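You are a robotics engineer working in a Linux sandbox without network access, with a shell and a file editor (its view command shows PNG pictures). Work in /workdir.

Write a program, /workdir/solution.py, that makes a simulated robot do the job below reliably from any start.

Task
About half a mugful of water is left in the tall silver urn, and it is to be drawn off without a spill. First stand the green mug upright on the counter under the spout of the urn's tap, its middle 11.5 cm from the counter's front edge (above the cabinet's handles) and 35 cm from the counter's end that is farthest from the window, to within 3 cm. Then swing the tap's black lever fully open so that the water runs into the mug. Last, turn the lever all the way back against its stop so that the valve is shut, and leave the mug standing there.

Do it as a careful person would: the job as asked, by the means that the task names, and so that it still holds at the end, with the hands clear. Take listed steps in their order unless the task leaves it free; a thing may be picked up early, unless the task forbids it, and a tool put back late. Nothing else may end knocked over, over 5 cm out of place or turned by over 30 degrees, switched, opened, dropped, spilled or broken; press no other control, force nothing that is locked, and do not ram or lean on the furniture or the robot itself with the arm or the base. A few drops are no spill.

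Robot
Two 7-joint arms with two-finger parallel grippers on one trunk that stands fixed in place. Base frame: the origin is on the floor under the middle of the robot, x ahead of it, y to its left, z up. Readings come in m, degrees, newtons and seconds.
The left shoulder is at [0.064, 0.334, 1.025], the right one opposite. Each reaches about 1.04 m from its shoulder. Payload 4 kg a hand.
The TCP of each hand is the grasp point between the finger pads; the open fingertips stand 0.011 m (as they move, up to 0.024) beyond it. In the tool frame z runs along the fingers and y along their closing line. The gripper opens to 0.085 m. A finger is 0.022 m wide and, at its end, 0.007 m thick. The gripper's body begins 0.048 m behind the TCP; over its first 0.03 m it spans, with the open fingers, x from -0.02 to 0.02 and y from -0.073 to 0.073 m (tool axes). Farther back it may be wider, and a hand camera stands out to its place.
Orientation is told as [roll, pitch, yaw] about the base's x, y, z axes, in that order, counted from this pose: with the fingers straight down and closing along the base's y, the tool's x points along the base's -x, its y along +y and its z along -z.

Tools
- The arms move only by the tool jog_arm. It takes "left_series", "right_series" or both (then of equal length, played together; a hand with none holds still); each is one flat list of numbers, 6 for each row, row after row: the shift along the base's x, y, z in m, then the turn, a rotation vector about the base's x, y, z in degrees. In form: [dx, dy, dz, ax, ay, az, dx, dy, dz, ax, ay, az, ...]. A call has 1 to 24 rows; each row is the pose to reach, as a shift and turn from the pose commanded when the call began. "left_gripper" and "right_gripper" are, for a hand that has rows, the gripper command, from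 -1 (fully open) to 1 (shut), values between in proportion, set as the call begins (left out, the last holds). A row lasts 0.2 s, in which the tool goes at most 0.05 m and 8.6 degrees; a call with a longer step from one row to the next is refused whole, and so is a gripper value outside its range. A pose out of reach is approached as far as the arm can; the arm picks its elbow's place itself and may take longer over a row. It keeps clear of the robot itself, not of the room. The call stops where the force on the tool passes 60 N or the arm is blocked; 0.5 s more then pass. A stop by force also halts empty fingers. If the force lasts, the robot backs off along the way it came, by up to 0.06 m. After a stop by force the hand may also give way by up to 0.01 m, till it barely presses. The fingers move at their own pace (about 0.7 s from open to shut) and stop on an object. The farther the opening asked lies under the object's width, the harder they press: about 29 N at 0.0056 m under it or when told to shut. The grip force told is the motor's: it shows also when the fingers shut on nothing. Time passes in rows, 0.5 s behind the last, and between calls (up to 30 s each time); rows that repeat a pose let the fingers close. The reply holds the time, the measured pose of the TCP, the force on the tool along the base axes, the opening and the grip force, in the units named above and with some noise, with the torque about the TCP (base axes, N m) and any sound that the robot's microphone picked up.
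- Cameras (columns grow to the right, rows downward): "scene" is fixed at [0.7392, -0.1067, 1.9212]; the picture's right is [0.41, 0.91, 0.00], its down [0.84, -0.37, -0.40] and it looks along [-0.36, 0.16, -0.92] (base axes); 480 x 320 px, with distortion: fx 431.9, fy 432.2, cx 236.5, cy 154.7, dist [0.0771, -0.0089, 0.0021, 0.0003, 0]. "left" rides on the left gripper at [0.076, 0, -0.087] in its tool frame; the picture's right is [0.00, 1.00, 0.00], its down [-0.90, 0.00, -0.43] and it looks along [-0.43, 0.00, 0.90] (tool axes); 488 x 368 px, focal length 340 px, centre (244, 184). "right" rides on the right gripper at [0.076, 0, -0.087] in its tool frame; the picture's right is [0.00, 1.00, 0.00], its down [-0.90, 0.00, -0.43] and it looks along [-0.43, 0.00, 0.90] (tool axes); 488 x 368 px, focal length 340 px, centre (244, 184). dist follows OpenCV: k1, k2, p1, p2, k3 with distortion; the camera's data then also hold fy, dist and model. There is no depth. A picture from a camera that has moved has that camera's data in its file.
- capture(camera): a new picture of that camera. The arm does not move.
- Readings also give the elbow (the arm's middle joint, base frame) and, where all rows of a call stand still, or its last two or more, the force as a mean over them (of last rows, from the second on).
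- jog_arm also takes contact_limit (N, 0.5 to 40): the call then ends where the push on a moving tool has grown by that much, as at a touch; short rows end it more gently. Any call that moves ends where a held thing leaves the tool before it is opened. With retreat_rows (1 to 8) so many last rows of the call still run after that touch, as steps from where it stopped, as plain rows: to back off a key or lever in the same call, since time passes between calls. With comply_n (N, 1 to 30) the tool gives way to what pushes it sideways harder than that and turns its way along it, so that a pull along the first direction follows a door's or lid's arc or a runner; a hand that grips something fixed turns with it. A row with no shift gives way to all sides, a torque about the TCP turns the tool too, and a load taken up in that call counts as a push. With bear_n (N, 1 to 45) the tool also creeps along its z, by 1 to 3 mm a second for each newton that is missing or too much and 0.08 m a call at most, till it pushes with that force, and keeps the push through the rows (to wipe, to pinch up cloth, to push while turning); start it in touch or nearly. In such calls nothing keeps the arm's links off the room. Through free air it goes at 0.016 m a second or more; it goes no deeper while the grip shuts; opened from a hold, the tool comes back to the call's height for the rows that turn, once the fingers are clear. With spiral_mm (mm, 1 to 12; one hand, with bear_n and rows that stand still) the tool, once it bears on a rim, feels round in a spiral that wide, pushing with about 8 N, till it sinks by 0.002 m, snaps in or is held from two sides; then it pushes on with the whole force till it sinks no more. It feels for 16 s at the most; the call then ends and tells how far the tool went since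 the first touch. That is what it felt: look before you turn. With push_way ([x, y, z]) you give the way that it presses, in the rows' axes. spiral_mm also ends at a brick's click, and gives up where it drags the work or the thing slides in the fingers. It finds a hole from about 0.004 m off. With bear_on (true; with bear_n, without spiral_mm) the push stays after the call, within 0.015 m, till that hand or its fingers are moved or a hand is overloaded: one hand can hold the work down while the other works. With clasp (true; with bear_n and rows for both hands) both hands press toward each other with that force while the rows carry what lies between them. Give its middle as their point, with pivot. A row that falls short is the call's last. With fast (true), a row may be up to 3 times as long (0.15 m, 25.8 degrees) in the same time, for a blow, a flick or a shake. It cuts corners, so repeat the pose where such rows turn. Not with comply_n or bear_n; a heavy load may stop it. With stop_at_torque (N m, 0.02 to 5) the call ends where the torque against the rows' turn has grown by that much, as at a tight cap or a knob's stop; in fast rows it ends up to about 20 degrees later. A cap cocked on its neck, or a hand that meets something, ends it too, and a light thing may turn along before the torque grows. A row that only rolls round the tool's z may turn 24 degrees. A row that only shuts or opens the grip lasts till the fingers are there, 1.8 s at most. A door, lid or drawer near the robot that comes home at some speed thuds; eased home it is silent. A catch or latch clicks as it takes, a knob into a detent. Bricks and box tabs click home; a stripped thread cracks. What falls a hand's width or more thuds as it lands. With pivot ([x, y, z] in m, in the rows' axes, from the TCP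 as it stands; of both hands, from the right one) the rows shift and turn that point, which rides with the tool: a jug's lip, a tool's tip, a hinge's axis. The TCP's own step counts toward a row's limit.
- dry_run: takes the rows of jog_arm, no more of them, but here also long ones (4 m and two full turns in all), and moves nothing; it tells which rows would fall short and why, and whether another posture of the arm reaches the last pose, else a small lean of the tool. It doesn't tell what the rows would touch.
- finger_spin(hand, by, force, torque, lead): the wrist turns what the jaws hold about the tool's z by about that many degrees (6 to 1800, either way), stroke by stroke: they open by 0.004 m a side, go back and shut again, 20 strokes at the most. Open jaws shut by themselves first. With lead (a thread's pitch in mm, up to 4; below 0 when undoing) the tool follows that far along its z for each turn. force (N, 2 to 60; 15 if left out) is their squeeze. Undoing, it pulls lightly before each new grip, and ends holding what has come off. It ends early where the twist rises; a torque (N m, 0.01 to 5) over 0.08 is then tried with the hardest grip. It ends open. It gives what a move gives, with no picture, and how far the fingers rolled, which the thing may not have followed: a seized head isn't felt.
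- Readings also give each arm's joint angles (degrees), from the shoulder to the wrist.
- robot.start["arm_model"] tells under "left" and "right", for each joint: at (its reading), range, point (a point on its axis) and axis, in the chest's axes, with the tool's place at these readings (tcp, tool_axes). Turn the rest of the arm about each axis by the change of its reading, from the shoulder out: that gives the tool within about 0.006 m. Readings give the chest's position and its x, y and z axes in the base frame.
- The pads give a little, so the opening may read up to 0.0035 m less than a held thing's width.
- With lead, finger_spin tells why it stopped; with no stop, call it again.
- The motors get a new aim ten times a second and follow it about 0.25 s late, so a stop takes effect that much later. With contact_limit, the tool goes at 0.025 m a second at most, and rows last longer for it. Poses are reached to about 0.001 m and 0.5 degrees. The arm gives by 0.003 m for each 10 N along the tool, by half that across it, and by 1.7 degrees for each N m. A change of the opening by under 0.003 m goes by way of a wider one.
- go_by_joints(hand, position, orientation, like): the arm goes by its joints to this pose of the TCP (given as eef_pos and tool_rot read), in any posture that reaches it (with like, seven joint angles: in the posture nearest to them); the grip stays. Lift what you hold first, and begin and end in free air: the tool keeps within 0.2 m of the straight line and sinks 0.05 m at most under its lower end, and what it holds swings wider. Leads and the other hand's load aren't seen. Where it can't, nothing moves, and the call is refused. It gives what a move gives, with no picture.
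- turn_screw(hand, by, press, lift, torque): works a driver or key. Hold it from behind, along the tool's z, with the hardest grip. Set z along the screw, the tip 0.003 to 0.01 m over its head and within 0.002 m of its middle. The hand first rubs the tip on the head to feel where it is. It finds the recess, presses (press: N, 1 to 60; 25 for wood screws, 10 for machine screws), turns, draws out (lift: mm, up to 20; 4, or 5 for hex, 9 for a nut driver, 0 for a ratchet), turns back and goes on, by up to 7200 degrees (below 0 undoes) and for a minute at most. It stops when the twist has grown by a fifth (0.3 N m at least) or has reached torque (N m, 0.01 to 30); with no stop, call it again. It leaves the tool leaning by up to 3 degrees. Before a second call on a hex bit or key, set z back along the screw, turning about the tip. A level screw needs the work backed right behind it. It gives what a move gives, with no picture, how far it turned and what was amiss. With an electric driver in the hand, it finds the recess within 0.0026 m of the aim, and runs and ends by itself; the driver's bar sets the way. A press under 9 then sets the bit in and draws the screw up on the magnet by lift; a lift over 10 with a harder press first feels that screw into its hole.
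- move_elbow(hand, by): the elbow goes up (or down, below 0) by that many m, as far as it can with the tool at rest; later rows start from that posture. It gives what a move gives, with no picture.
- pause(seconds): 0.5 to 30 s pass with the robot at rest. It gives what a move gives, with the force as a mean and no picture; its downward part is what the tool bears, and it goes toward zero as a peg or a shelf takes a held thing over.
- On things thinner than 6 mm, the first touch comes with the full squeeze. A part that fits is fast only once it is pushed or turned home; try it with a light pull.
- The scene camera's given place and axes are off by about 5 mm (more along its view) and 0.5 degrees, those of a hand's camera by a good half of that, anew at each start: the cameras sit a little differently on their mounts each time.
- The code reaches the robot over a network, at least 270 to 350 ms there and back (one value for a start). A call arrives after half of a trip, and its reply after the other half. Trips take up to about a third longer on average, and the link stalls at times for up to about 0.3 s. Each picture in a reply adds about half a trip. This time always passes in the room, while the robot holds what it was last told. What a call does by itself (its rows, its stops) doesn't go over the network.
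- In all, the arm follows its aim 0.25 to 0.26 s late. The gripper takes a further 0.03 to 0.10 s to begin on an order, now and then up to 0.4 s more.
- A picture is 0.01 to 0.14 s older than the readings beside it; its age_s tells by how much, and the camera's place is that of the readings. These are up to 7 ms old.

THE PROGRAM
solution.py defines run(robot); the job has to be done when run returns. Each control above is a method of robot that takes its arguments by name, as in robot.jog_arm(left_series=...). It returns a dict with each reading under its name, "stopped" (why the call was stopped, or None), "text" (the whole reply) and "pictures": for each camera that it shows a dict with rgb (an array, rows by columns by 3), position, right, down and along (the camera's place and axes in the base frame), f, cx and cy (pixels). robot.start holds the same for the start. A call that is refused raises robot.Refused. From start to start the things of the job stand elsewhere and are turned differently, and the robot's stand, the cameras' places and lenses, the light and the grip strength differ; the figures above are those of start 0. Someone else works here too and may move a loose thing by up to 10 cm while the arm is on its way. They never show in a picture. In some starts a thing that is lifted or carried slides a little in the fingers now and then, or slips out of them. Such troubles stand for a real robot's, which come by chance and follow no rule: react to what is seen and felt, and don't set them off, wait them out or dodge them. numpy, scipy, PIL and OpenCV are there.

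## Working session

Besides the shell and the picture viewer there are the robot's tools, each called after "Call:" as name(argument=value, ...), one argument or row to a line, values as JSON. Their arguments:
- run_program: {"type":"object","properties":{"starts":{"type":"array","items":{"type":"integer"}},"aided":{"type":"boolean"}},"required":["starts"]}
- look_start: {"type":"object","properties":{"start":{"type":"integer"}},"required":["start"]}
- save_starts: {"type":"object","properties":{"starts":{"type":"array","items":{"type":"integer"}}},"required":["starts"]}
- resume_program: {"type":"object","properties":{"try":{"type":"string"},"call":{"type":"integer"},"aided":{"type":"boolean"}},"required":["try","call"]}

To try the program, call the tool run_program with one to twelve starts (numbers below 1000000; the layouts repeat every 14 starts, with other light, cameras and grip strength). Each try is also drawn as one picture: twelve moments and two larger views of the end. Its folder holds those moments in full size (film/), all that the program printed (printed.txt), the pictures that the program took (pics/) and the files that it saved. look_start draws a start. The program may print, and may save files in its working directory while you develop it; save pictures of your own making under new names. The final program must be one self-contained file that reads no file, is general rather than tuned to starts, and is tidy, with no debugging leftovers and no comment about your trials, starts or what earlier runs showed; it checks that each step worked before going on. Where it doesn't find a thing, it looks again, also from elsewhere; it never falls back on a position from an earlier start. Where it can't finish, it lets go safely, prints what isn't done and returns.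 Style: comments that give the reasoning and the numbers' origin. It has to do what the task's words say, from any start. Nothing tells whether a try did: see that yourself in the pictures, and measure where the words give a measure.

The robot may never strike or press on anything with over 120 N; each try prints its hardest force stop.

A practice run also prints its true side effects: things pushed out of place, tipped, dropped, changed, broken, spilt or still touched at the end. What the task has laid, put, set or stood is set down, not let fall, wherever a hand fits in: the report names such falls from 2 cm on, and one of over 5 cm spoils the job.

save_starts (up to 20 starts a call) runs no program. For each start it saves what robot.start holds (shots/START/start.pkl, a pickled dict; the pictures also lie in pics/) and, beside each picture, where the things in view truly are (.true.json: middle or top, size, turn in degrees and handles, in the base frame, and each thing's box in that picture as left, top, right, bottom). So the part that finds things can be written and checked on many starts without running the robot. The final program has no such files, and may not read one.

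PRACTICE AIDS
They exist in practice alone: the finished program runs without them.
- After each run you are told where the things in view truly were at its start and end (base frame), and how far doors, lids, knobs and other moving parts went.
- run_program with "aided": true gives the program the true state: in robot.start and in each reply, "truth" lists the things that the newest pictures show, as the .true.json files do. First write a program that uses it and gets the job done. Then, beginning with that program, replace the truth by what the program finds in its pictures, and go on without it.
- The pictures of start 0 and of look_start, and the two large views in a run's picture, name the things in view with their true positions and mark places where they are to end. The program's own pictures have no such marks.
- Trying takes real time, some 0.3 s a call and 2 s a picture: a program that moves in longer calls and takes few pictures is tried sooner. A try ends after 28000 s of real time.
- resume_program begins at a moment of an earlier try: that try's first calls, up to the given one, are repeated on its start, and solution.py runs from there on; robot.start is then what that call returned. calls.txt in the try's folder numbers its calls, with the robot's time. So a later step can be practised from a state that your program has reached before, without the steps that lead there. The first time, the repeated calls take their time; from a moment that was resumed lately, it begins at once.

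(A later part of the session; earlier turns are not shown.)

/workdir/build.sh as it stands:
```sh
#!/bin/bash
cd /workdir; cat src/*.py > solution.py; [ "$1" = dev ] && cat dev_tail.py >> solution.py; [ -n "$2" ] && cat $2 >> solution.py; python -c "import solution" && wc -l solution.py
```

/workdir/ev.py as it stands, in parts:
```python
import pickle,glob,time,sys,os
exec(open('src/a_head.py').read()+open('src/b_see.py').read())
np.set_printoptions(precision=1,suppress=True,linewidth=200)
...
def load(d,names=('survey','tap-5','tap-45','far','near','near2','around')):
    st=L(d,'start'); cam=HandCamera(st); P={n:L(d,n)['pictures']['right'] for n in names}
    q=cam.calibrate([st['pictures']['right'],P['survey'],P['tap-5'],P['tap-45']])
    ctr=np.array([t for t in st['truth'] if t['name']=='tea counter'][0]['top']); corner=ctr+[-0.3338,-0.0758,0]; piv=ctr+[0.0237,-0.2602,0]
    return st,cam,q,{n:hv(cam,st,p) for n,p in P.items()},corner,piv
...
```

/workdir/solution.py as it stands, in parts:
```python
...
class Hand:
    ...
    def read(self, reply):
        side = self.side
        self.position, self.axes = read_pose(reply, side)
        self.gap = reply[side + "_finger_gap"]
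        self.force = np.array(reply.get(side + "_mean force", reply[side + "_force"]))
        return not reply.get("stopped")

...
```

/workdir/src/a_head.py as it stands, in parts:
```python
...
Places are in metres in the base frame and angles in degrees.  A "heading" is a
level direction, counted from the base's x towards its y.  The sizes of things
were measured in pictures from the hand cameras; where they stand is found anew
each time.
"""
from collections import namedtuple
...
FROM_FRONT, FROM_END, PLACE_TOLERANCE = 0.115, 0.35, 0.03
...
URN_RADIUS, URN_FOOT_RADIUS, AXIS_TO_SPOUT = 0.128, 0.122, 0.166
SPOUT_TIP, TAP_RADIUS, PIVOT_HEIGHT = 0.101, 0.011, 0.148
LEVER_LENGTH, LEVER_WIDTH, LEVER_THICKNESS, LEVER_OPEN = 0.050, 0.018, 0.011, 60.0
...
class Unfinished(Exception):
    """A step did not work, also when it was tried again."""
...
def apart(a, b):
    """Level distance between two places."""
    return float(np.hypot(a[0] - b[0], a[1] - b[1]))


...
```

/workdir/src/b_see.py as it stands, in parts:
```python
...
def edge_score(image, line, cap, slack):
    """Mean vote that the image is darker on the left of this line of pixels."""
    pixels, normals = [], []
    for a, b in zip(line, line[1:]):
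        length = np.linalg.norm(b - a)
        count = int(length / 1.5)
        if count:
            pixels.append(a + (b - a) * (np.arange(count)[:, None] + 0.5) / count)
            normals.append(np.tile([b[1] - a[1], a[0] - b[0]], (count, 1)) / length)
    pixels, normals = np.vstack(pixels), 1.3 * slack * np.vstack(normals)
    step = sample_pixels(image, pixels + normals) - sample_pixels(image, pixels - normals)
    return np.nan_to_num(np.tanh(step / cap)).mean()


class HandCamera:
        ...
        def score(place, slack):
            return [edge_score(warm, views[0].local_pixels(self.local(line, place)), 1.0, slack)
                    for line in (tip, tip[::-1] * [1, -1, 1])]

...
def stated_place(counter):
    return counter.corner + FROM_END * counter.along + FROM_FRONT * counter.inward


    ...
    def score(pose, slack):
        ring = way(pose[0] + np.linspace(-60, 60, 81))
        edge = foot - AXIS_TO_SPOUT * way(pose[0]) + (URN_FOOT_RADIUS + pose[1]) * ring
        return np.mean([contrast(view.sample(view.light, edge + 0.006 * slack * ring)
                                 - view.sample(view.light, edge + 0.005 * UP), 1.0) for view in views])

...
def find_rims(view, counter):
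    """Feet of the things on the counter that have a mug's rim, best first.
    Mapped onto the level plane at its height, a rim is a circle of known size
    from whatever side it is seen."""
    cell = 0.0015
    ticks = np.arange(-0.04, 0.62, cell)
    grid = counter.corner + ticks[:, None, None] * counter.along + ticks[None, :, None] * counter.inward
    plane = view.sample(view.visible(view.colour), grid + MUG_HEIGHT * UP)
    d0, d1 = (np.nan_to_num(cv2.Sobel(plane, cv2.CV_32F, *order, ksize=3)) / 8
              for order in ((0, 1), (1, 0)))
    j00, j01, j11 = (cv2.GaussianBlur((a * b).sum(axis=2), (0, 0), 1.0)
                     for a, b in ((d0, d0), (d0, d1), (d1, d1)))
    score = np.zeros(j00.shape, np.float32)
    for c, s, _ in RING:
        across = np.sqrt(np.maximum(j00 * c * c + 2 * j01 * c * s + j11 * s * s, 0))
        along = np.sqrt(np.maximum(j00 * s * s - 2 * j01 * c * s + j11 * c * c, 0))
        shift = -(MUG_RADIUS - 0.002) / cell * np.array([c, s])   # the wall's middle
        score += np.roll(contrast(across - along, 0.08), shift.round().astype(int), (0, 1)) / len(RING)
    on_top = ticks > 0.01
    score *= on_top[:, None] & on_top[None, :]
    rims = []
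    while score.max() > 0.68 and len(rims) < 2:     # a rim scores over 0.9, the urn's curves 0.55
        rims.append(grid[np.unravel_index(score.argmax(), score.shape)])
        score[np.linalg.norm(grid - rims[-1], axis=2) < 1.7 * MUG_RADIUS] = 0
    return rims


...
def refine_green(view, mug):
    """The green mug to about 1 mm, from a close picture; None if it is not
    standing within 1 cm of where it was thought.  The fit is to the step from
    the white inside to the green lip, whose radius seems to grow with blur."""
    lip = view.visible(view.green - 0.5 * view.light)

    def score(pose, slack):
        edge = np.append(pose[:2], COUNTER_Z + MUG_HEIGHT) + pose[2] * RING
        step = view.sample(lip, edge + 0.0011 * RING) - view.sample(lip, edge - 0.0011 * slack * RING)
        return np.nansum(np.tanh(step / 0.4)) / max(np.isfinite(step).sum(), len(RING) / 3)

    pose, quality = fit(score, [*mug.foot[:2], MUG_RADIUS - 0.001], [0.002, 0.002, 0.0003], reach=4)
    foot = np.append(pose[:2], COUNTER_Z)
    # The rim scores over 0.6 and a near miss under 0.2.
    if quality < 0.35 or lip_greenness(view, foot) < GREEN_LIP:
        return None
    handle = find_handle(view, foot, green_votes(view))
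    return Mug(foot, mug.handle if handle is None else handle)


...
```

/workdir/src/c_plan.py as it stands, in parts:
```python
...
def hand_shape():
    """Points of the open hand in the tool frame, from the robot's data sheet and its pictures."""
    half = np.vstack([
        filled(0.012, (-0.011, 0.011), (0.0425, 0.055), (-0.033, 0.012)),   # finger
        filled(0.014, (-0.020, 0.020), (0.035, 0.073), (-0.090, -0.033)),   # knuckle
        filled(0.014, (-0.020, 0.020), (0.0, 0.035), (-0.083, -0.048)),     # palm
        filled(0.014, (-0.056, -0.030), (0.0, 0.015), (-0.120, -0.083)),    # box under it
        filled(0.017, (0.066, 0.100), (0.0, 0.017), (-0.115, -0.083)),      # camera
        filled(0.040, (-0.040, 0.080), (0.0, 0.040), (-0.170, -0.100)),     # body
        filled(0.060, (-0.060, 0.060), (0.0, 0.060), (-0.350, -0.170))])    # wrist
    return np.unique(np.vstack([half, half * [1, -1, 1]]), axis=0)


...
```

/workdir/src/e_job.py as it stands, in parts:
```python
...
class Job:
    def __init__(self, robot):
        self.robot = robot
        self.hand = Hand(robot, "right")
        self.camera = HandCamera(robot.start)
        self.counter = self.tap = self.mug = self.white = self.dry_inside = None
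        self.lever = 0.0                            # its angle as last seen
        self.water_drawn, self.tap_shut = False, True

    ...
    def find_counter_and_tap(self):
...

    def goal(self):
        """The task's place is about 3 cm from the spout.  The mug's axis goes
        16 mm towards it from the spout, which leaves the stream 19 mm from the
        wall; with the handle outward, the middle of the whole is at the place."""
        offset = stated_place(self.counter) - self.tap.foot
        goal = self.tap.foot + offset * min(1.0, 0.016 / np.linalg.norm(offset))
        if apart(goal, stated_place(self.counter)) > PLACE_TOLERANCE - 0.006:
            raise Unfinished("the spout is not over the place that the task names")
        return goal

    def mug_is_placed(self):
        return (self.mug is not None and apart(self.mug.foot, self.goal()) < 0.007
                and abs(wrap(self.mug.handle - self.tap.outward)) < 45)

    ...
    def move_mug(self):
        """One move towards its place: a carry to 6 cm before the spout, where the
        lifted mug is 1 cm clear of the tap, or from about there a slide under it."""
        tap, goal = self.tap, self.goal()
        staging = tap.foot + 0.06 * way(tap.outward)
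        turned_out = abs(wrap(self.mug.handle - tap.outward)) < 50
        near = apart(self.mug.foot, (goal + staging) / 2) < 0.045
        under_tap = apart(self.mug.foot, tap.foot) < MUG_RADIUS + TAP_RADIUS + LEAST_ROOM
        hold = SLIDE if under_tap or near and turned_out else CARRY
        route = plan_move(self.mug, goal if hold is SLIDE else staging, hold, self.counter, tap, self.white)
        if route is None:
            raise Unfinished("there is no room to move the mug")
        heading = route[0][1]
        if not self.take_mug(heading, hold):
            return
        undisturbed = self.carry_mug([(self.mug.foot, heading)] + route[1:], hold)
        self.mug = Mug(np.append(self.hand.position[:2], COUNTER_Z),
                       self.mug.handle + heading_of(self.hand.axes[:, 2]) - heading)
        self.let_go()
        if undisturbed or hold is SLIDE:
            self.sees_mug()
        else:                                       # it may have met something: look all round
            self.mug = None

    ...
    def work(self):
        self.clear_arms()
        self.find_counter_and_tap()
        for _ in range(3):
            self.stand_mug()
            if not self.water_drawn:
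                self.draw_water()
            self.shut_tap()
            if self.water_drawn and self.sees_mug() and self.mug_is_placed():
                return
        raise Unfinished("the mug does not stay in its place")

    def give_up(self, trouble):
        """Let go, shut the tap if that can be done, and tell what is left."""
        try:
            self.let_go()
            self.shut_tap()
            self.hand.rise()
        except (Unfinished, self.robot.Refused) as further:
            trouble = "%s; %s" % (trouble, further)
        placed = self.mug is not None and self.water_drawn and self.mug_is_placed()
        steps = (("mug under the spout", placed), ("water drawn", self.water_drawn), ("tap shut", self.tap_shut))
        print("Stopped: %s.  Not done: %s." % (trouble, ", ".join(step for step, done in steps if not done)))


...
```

Call:
run_program(
  starts=[5,3,6],
  aided=true,
)

```text
start 5: the program ran to its end; ended at 242 s after 121 calls; force stops 0; side effects: none; picture: runs/015_start5/film.png
truly, at the start (base frame, m): mug middle [0.475, 0.194, 0.972], turned -115.0 degrees; tea counter top [0.53, 0.106, 0.925], turned -135.0 degrees; urn tap lever middle [0.554, -0.154, 1.098], turned to 0.0 degrees (shut 0.0, open 60.0); mug middle [0.385, 0.025, 0.972], turned -75.0 degrees; urn heat dial middle [0.62, -0.119, 0.976], turned to 180.0 degrees (shut 180.0, open 0.0); urn middle [0.681, -0.214, 1.2], turned -115.0 degrees; urn lid middle [0.704, -0.225, 1.492], turned -115.0 degrees
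truly, at the end (base frame, m): mug middle [0.526, -0.134, 0.972], turned 155.0 degrees; tea counter top [0.53, 0.106, 0.925], turned -135.0 degrees; urn tap lever middle [0.553, -0.155, 1.098], turned to -0.0 degrees (shut 0.0, open 60.0); mug middle [0.385, 0.025, 0.972], turned -75.0 degrees; urn heat dial middle [0.62, -0.12, 0.976], turned to 180.0 degrees (shut 180.0, open 0.0); urn middle [0.681, -0.214, 1.2], turned -115.0 degrees; urn cord middle [0.811, 0.088, 0.945]; urn lid middle [0.704, -0.225, 1.492], turned -115.0 degrees
truly, parts that move: urn tap lever turns from 0 (shut) to 60 (open) degrees: 0 at the start, 0 to 60 on the way, -0 at the end; urn heat dial turns from 180 (shut) to 0 (open) degrees: 180 at the start, 180 to 180 on the way, 180 at the end; wooden cabinet drawer slides from 0 (shut) to 475 (open) mm: 0 at the start, 0 to 0 on the way, 0 at the end
Done: the water is in the green mug under the spout, and the tap is shut.

start 3: the program ran to its end; ended at 230 s after 116 calls; force stops 0; side effects: none; picture: runs/015_start3/film.png
truly, at the start (base frame, m): mug middle [0.475, 0.137, 0.972], turned -115.0 degrees; tea counter top [0.53, 0.106, 0.925], turned -135.0 degrees; urn tap lever middle [0.554, -0.154, 1.098], turned to 0.0 degrees (shut 0.0, open 60.0); mug middle [0.401, 0.009, 0.972], turned -75.0 degrees; urn heat dial middle [0.62, -0.119, 0.976], turned to 180.0 degrees (shut 180.0, open 0.0); urn middle [0.681, -0.214, 1.2], turned -115.0 degrees
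truly, at the end (base frame, m): mug middle [0.53, -0.133, 0.972], turned 152.0 degrees; tea counter top [0.53, 0.106, 0.925], turned -135.0 degrees; urn tap lever middle [0.554, -0.154, 1.098], turned to -0.0 degrees (shut 0.0, open 60.0); mug middle [0.401, 0.009, 0.972], turned -75.0 degrees; urn heat dial middle [0.62, -0.119, 0.976], turned to 180.0 degrees (shut 180.0, open 0.0); urn middle [0.681, -0.214, 1.2], turned -115.0 degrees; urn cord middle [0.811, 0.088, 0.945]; urn lid middle [0.704, -0.224, 1.492], turned -115.0 degrees
truly, parts that move: urn tap lever turns from 0 (shut) to 60 (open) degrees: 0 at the start, 0 to 60 on the way, -0 at the end; urn heat dial turns from 180 (shut) to 0 (open) degrees: 180 at the start, 180 to 180 on the way, 180 at the end; wooden cabinet drawer slides from 0 (shut) to 475 (open) mm: 0 at the start, 0 to 0 on the way, 0 at the end
Done: the water is in the green mug under the spout, and the tap is shut.

start 6: the program ran to its end; ended at 228 s after 112 calls; force stops 0; side effects: none; picture: runs/015_start6/film.png
truly, at the start (base frame, m): mug middle [0.634, 0.138, 0.972], turned -115.0 degrees; tea counter top [0.601, 0.106, 0.925], turned -135.0 degrees; urn tap lever middle [0.624, -0.154, 1.098], turned to 0.0 degrees (shut 0.0, open 60.0); mug middle [0.475, 0.006, 0.972], turned -75.0 degrees
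truly, at the end (base frame, m): mug middle [0.596, -0.134, 0.972], turned 152.0 degrees; tea counter top [0.601, 0.106, 0.925], turned -135.0 degrees; urn tap lever middle [0.624, -0.155, 1.098], turned to 0.0 degrees (shut 0.0, open 60.0); mug middle [0.475, 0.006, 0.972], turned -75.0 degrees; urn heat dial middle [0.691, -0.12, 0.976], turned to 180.0 degrees (shut 180.0, open 0.0); urn middle [0.752, -0.214, 1.2], turned -115.0 degrees; urn cord middle [0.882, 0.088, 0.945]; urn lid middle [0.775, -0.225, 1.492], turned -115.0 degrees
truly, parts that move: urn tap lever turns from 0 (shut) to 60 (open) degrees: 0 at the start, 0 to 60 on the way, 0 at the end; urn heat dial turns from 180 (shut) to 0 (open) degrees: 180 at the start, 180 to 180 on the way, 180 at the end; wooden cabinet drawer slides from 0 (shut) to 475 (open) mm: 0 at the start, 0 to 0 on the way, 0 at the end
Done: the water is in the green mug under the spout, and the tap is shut.
```

```bash
cd /workdir && for s in 5 3 6; do echo == $s; grep -E "find_mugs|plan_move|aim_at_counter" runs/015_start$s/log.txt | sed 's/ J\[[^]]*\]//; s/, 0.925 *//g; s/F\[.*//; s/move.travel.aim.//; s/Mug(foot=//g' | cut -c1-150; done; python - <<'EOF'
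import glob,pickle,numpy as np
from PIL import Image
fs=[f for f in sorted(glob.glob('runs/015_start5/c*.pkl')) if pickle.load(open(f,'rb'))['who'].startswith('_all_views')]
ims=[Image.fromarray(pickle.load(open(f,'rb'))['pictures']['right']['rgb']) for f in fs]
W,H=ims[0].size; m=Image.new('RGB',(W*4,H*((len(ims)+3)//4)))
for i,im in enumerate(ims): m.paste(im,((i%4)*W,(i//4)*H))
m.resize((m.width*3//4,m.height*3//4),Image.LANCZOS).save('v/views.png')
EOF
```

```text
== 5
7 t18 aim_at_counter/find_counter_and_tap [0.4364, 0.039, 1.3125] [0.2, 26.1, -159.0] 
13 t28 aim_at_counter/_all_views [0.4453, 0.0362, 1.314] [-0.1, 26.0, -159.7] 
   find_mugs -> (([0.481, 0.211]), handle=-114.0), ([0.376 , 0.0466]), handle=-74.0))
15 t31 aim_at_counter/_all_views [0.3368, -0.0191, 1.2043] [0.2, 40.1, 170.0] 
   find_mugs -> (None, ([0.3824, 0.0423]), handle=-74.0))
17 t35 aim_at_counter/_all_views [0.5206, 0.1081, 1.2226] [0.0, 40.1, -135.2] 
   find_mugs -> (([0.4874, 0.2131]), handle=-120.0), None)
19 t38 aim_at_counter/_all_views [0.3238, 0.0395, 1.2665] [0.0, 19.8, -134.8] 
   find_mugs -> (None, ([0.3781, 0.0444]), handle=-74.0))
21 t40 aim_at_counter/survey [0.4444, 0.0372, 1.3106] [-0.3, 26.0, -160.3] 
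   find_mugs -> (([0.481, 0.211]), handle=-114.0), ([0.376 , 0.0444]), handle=-74.0))
   plan_move -> [(([0.481, 0.211]), 67.57521303566178), (([0.544 , 0.0328]), 50.1177968531358), (([ 0.4971, -0.1294,  0.925 ]), -19.7118678769681)]
44 t95 move/rise/travel/aim/aim_at_counter [0.4271, -0.1043, 1.1054] [-0.3, 35.3, 160.0] 
45 t97 aim_at_counter/_all_views [0.4447, 0.0375, 1.3139] [0.0, 25.6, -159.7] 
   find_mugs -> (([ 0.4991, -0.1253,  0.925 ]), handle=164.0), ([0.3771, 0.0455]), handle=-76.0))
47 t100 aim_at_counter/_all_views [0.3375, -0.0213, 1.2045] [-0.2, 40.3, 169.8] 
   find_mugs -> (([ 0.4991, -0.1274,  0.925 ]), handle=160.0), ([0.3792, 0.0412]), handle=-72.0))
49 t104 aim_at_counter/_all_views [0.5201, 0.1085, 1.223] [0.2, 40.0, -135.0] 
   find_mugs -> (None, None)
51 t106 aim_at_counter/_all_views [0.3236, 0.0387, 1.2662] [0.1, 20.0, -135.2] 
   find_mugs -> (None, ([0.3781, 0.0444]), handle=-72.0))
53 t109 aim_at_counter/survey [0.4454, 0.0378, 1.3125] [0.1, 25.6, -159.8] 
   find_mugs -> (([ 0.5001, -0.1242,  0.925 ]), handle=164.0), ([0.376 , 0.0444]), handle=-74.0))
   plan_move -> [(([ 0.5001, -0.1242,  0.925 ]), -9.3108231638566), (([ 0.5411, -0.1423,  0.925 ]), -13.112771086271735)]
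69 t139 move/rise/travel/aim/aim_at_counter [0.4179, -0.1137, 1.1034] [0.0, 52.0, 166.7] 
70 t142 aim_at_counter/_all_views [0.4464, 0.0365, 1.3142] [-0.3, 25.9, -160.2] 
   find_mugs -> (([ 0.5415, -0.1401,  0.925 ]), handle=156.0), ([0.376 , 0.0444]), handle=-74.0))
72 t144 aim_at_counter/_all_views [0.335, -0.0194, 1.2044] [0.5, 40.1, 170.5] 
   find_mugs -> (([ 0.5447, -0.1412,  0.925 ]), handle=156.0), ([0.3792, 0.0412]), handle=-72.0))
74 t148 aim_at_counter/_all_views [0.5218, 0.1084, 1.2223] [-0.3, 39.8, -135.5] 
   find_mugs -> (None, None)
76 t151 aim_at_counter/_all_views [0.3232, 0.0392, 1.2665] [0.0, 20.4, -134.6] 
   find_mugs -> (None, ([0.3781, 0.0444]), handle=-72.0))
78 t153 aim_at_counter/survey [0.4456, 0.0374, 1.3129] [0.1, 25.5, -160.2] 
   find_mugs -> (([ 0.5436, -0.1422,  0.925 ]), handle=156.0), ([0.3803, 0.0466]), handle=-78.0))
== 3
6 t17 aim_at_counter/find_counter_and_tap [0.448, 0.0353, 1.3127] [0.2, 26.1, -159.2] 
12 t27 aim_at_counter/_all_views [0.4452, 0.0371, 1.313] [-0.4, 26.3, -160.3] 
   find_mugs -> (([0.4813, 0.1564]), handle=-112.0), ([0.3922, 0.0291]), handle=-74.0))
14 t30 aim_at_counter/_all_views [0.3381, -0.0183, 1.2047] [0.4, 40.0, 170.4] 
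   find_mugs -> (([0.4844, 0.1532]), handle=-116.0), ([0.3964, 0.027 ]), handle=-70.0))
16 t33 aim_at_counter/_all_views [0.5224, 0.1101, 1.2239] [-0.2, 40.0, -135.4] 
   find_mugs -> (([0.4813, 0.1564]), handle=-114.0), None)
18 t36 aim_at_counter/_all_views [0.3234, 0.0431, 1.2642] [0.2, 20.2, -134.7] 
   find_mugs -> (None, ([0.3943, 0.0291]), handle=-72.0))
20 t38 aim_at_counter/survey [0.447, 0.037, 1.3125] [-0.1, 25.4, -160.3] 
   find_mugs -> (([0.4823, 0.1575]), handle=-114.0), ([0.3932, 0.0281]), handle=-74.0))
   plan_move -> [(([0.4823, 0.1575]), 74.59611203604277), (([0.5665, 0.0556]), 56.713906907599224), (([ 0.4997, -0.1291,  0.925 ]), -14.81491360617492
43 t91 move/rise/travel/aim/aim_at_counter [0.429, -0.1095, 1.1052] [-0.2, 34.8, 165.2] 
44 t93 aim_at_counter/_all_views [0.446, 0.0387, 1.3109] [0.2, 26.0, -159.9] 
   find_mugs -> (([ 0.5056, -0.1247,  0.925 ]), handle=160.0), ([0.3932, 0.0302]), handle=-74.0))
46 t96 aim_at_counter/_all_views [0.339, -0.0191, 1.2061] [-0.2, 40.1, 170.0] 
   find_mugs -> (([ 0.5003, -0.1279,  0.925 ]), handle=156.0), ([0.3964, 0.0291]), handle=-70.0))
48 t99 aim_at_counter/_all_views [0.5229, 0.1088, 1.2207] [-0.3, 40.0, -135.6] 
   find_mugs -> (None, None)
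50 t102 aim_at_counter/_all_views [0.3268, 0.0426, 1.2677] [0.0, 20.1, -134.6] 
   find_mugs -> (([ 0.4961, -0.1236,  0.925 ]), handle=None), ([0.3943, 0.0291]), handle=-72.0))
52 t105 aim_at_counter/survey [0.4447, 0.0359, 1.3128] [-0.2, 25.8, -160.5] 
   find_mugs -> (([ 0.5046, -0.1257,  0.925 ]), handle=158.0), ([0.3932, 0.0302]), handle=-74.0))
   plan_move -> [(([ 0.5046, -0.1257,  0.925 ]), -9.70113215310213), (([ 0.5437, -0.1422,  0.925 ]), -13.201620506075617)]
68 t134 move/rise/travel/aim/aim_at_counter [0.418, -0.1127, 1.1061] [0.1, 52.0, 167.2] 
69 t136 aim_at_counter/_all_views [0.4475, 0.0405, 1.3133] [0.3, 26.2, -159.8] 
   find_mugs -> (([ 0.5438, -0.1417,  0.925 ]), handle=150.0), ([0.3932, 0.0302]), handle=-74.0))
71 t139 aim_at_counter/_all_views [0.3359, -0.0209, 1.2028] [-0.3, 39.8, 169.7] 
   find_mugs -> (([ 0.547 , -0.1406,  0.925 ]), handle=152.0), ([0.3964, 0.0291]), handle=-72.0))
73 t142 aim_at_counter/_all_views [0.5243, 0.111, 1.2242] [0.1, 40.1, -134.9] 
   find_mugs -> (None, None)
75 t146 aim_at_counter/_all_views [0.3238, 0.0407, 1.2644] [0.0, 20.0, -135.1] 
   find_mugs -> (None, ([0.3943, 0.0291]), handle=-72.0))
77 t148 aim_at_counter/survey [0.447, 0.0387, 1.3117] [0.0, 25.8, -160.1] 
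   find_mugs -> (([ 0.5449, -0.1406,  0.925 ]), handle=150.0), ([0.3943, 0.027 ]), handle=-72.0))
== 6
5 t12 aim_at_counter/find_counter_and_tap [0.5086, 0.0324, 1.3142] [-0.1, 25.9, -158.9] 
11 t23 aim_at_counter/_all_views [0.5156, 0.0384, 1.3133] [-0.2, 25.9, -160.3] 
   find_mugs -> (([0.641 , 0.1548]), handle=-114.0), ([0.4676, 0.0251]), handle=-76.0))
13 t26 aim_at_counter/_all_views [0.411, -0.0193, 1.2032] [0.0, 40.4, 169.8] 
   find_mugs -> (([0.6453, 0.1506]), handle=-118.0), ([0.4708, 0.024 ]), handle=-72.0))
15 t29 aim_at_counter/_all_views [0.5922, 0.1088, 1.2236] [0.0, 39.6, -135.3] 
   find_mugs -> (([0.641 , 0.1569]), handle=-114.0), None)
17 t32 aim_at_counter/_all_views [0.3932, 0.0395, 1.2664] [0.0, 20.4, -135.3] 
   find_mugs -> (None, ([0.4686, 0.024 ]), handle=-72.0))
19 t35 aim_at_counter/survey [0.5178, 0.0386, 1.3123] [-0.1, 25.6, -160.4] 
   find_mugs -> (([0.6421, 0.1559]), handle=-114.0), ([0.4665, 0.0262]), handle=-74.0))
   plan_move -> [(([0.6421, 0.1559]), 65.2771517140896), (([0.6367, 0.0541]), 48.626956845999544), (([ 0.5699, -0.1293,  0.925 ]), -17.97382262636068)
40 t85 move/rise/travel/aim/aim_at_counter [0.4991, -0.1049, 1.1036] [0.2, 35.2, 162.1] 
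41 t88 aim_at_counter/_all_views [0.5166, 0.0353, 1.3156] [-0.1, 25.9, -160.2] 
   find_mugs -> (([ 0.573, -0.126,  0.925]), handle=166.0), ([0.4665, 0.0262]), handle=-76.0))
43 t91 aim_at_counter/_all_views [0.408, -0.0168, 1.2027] [-0.1, 40.0, 169.6] 
   find_mugs -> (([ 0.5687, -0.1281,  0.925 ]), handle=162.0), ([0.4729, 0.0261]), handle=-74.0))
45 t94 aim_at_counter/_all_views [0.5919, 0.1069, 1.2237] [0.1, 39.8, -135.3] 
   find_mugs -> (None, None)
47 t97 aim_at_counter/_all_views [0.3956, 0.0415, 1.2628] [0.3, 20.4, -135.3] 
   find_mugs -> (None, ([0.4686, 0.0262]), handle=-72.0))
49 t100 aim_at_counter/survey [0.5157, 0.0375, 1.3135] [-0.1, 25.6, -160.1] 
   find_mugs -> (([ 0.573, -0.126,  0.925]), handle=166.0), ([0.4655, 0.0251]), handle=-74.0))
   plan_move -> [(([ 0.573, -0.126,  0.925]), -7.769329451267414), (([ 0.6133, -0.143 ,  0.925 ]), -15.830813415115522)]
65 t130 move/rise/travel/aim/aim_at_counter [0.4946, -0.1089, 1.1061] [0.1, 52.1, 164.1] 
66 t133 aim_at_counter/_all_views [0.514, 0.0376, 1.311] [-0.2, 25.7, -159.9] 
   find_mugs -> (([ 0.6143, -0.1442,  0.925 ]), handle=152.0), ([0.4665, 0.0262]), handle=-74.0))
68 t136 aim_at_counter/_all_views [0.4092, -0.0187, 1.2053] [0.0, 40.4, 169.7] 
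   find_mugs -> (([ 0.6143, -0.1442,  0.925 ]), handle=152.0), ([0.4697, 0.0251]), handle=-72.0))
70 t139 aim_at_counter/_all_views [0.5926, 0.1084, 1.2238] [0.1, 39.7, -135.4] 
   find_mugs -> (None, None)
72 t142 aim_at_counter/_all_views [0.3961, 0.0402, 1.2654] [0.1, 20.1, -135.3] 
   find_mugs -> (None, ([0.4686, 0.024 ]), handle=-72.0))
74 t145 aim_at_counter/survey [0.5179, 0.0374, 1.312] [-0.1, 25.9, -160.4] 
   find_mugs -> (([ 0.6122, -0.1399,  0.925 ]), handle=154.0), ([0.4665, 0.0262]), handle=-74.0))
```

View /workdir/v/views.png

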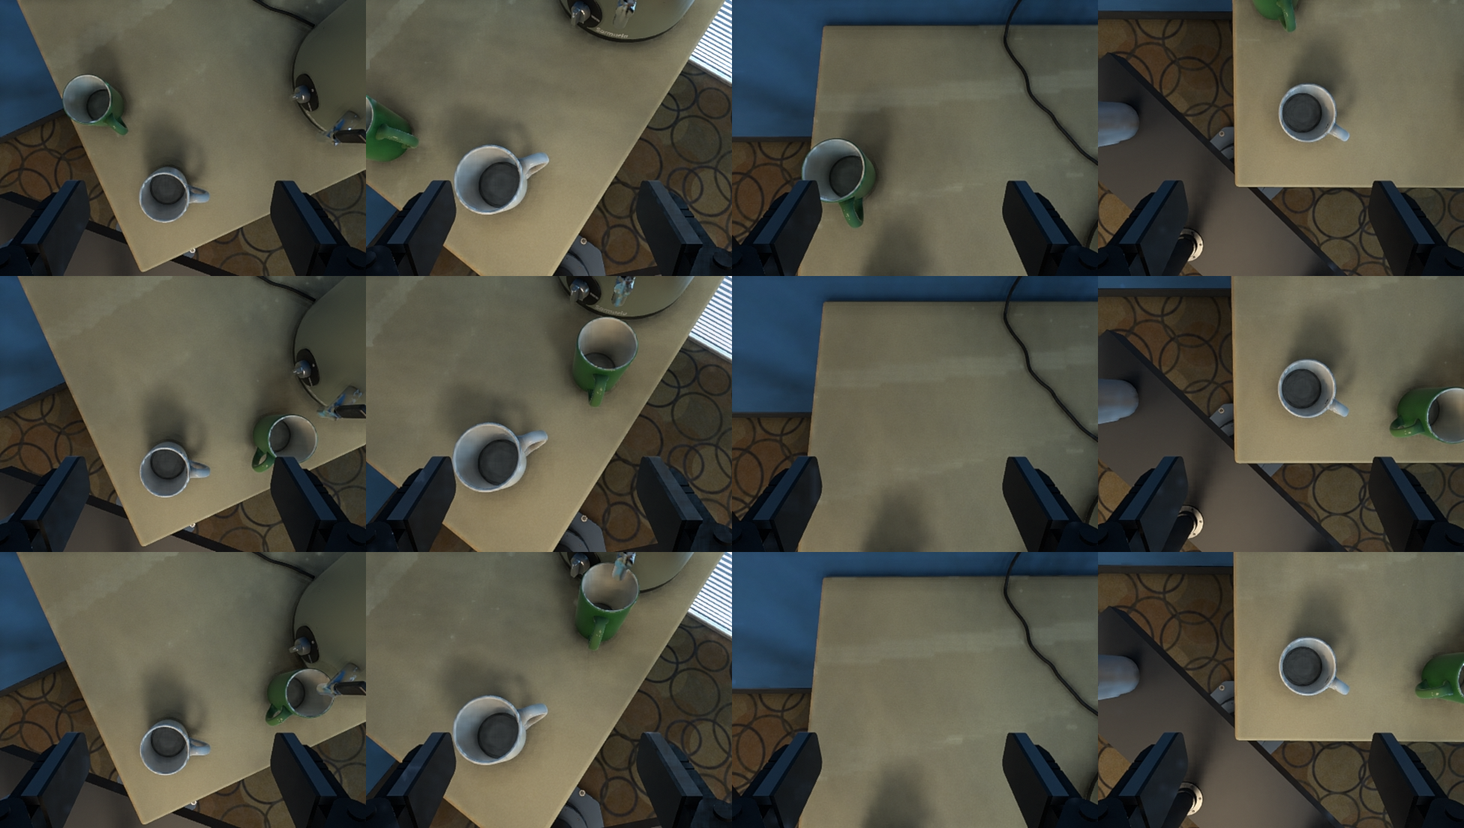

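```bash
cd /workdir && python - <<'EOF'
def sub(fn,*pairs):
    s=open(fn).read()
    for a,b in pairs:
        assert s.count(a)==1,(fn,a,s.count(a))
        s=s.replace(a,b)
    open(fn,'w').write(s)
sub('src/a_head.py',
('''level direction, counted from the base's x towards its y.  The sizes of things
were measured in pictures from the hand cameras; where they stand is found anew
each time.
''','''level direction, counted from the base's x towards its y.  The robot's sizes are
from its description and those of the things are measured in close pictures of
them; where the things stand is found anew each time.
'''),
('SPOUT_TIP, TAP_RADIUS, PIVOT_HEIGHT = 0.101, 0.011, 0.148','TAP_RADIUS, PIVOT_HEIGHT = 0.011, 0.148'))
sub('src/b_see.py',
('''        count = int(length / 1.5)
''','''        count = min(int(length / 1.5), 200)         # a line may run far out of the picture
'''),
('''    """Feet of the things on the counter that have a mug's rim, best first.
    Mapped onto the level plane at its height, a rim is a circle of known size
    from whatever side it is seen."""''','''    """Feet of the things on the counter that have a mug's rim; two at most.
    Mapped onto the level plane at its height, a rim is a circle of known size
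    from whatever side it is seen.  Each of its points votes if the colour
    changes there across the circle rather than along it."""'''),
('''    while score.max() > 0.68 and len(rims) < 2:     # a rim scores over 0.9, the urn's curves 0.55
''','''    while score.max() > 0.68 and len(rims) < 2:     # the urn's own curves match half a rim
'''),
('''    # The rim scores over 0.6 and a near miss under 0.2.
''','''    # A circle that merely crosses or touches the lip gets under a fifth of the votes.
'''))
sub('src/c_plan.py',
('''    """Points of the open hand in the tool frame, from the robot's data sheet and its pictures."""''',
 '''    """Points of the open hand in the tool frame; the parts behind the palm are measured in pictures."""'''))
sub('src/e_job.py',
('''        placed = self.mug is not None and self.water_drawn and self.mug_is_placed()
        steps = (("mug under the spout", placed), ("water drawn", self.water_drawn), ("tap shut", self.tap_shut))
        print("Stopped: %s.  Not done: %s." % (trouble, ", ".join(step for step, done in steps if not done)))
''','''        steps = {"mug under the spout": self.mug_is_placed(), "water drawn": self.water_drawn,
                 "tap shut": self.tap_shut}
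        undone = ", ".join(step for step, done in steps.items() if not done)
        print("Stopped: %s.  Not done: %s." % (trouble, undone or "the last check"))
'''),
('''    def goal(self):
        """The task's place is about 3 cm from the spout.  The mug's axis goes
        16 mm towards it from the spout, which leaves the stream 19 mm from the
        wall; with the handle outward, the middle of the whole is at the place."""
        offset = stated_place(self.counter) - self.tap.foot
        goal = self.tap.foot + offset * min(1.0, 0.016 / np.linalg.norm(offset))
        if apart(goal, stated_place(self.counter)) > PLACE_TOLERANCE - 0.006:
            raise Unfinished("the spout is not over the place that the task names")
        return goal

    def mug_is_placed(self):
        return (self.mug is not None and apart(self.mug.foot, self.goal()) < 0.007
''','''    def choose_goal(self):
        """The task's place is about 3 cm from the spout.  The mug's axis goes
        16 mm towards it from the spout, which leaves the stream 19 mm from the
        wall; with the handle outward, the middle of the whole is at the place."""
        offset = stated_place(self.counter) - self.tap.foot
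        self.goal = self.tap.foot + offset * 0.016 / max(np.linalg.norm(offset), 0.016)
        if apart(self.goal, stated_place(self.counter)) > PLACE_TOLERANCE:
            raise Unfinished("the spout is not over the place that the task names")

    def mug_is_placed(self):
        """Within 7 mm of the goal, the stream still falls 12 mm inside the wall."""
        return (self.mug is not None and apart(self.mug.foot, self.goal) < 0.007
'''),
('tap, goal = self.tap, self.goal()','tap, goal = self.tap, self.goal'),
('''        self.counter = self.tap = self.mug = self.white = self.dry_inside = None
''','''        self.counter = self.tap = self.goal = self.mug = self.white = self.dry_inside = None
'''),
('''        self.find_counter_and_tap()
        for _ in range(3):''','''        self.find_counter_and_tap()
        self.choose_goal()
        for _ in range(3):                          # again if the mug is taken from its place'''))
EOF
./build.sh dev; python -m pyflakes solution.py 2>/dev/null | head; awk 'length>112' src/*.py
```

```text
1063 solution.py
```

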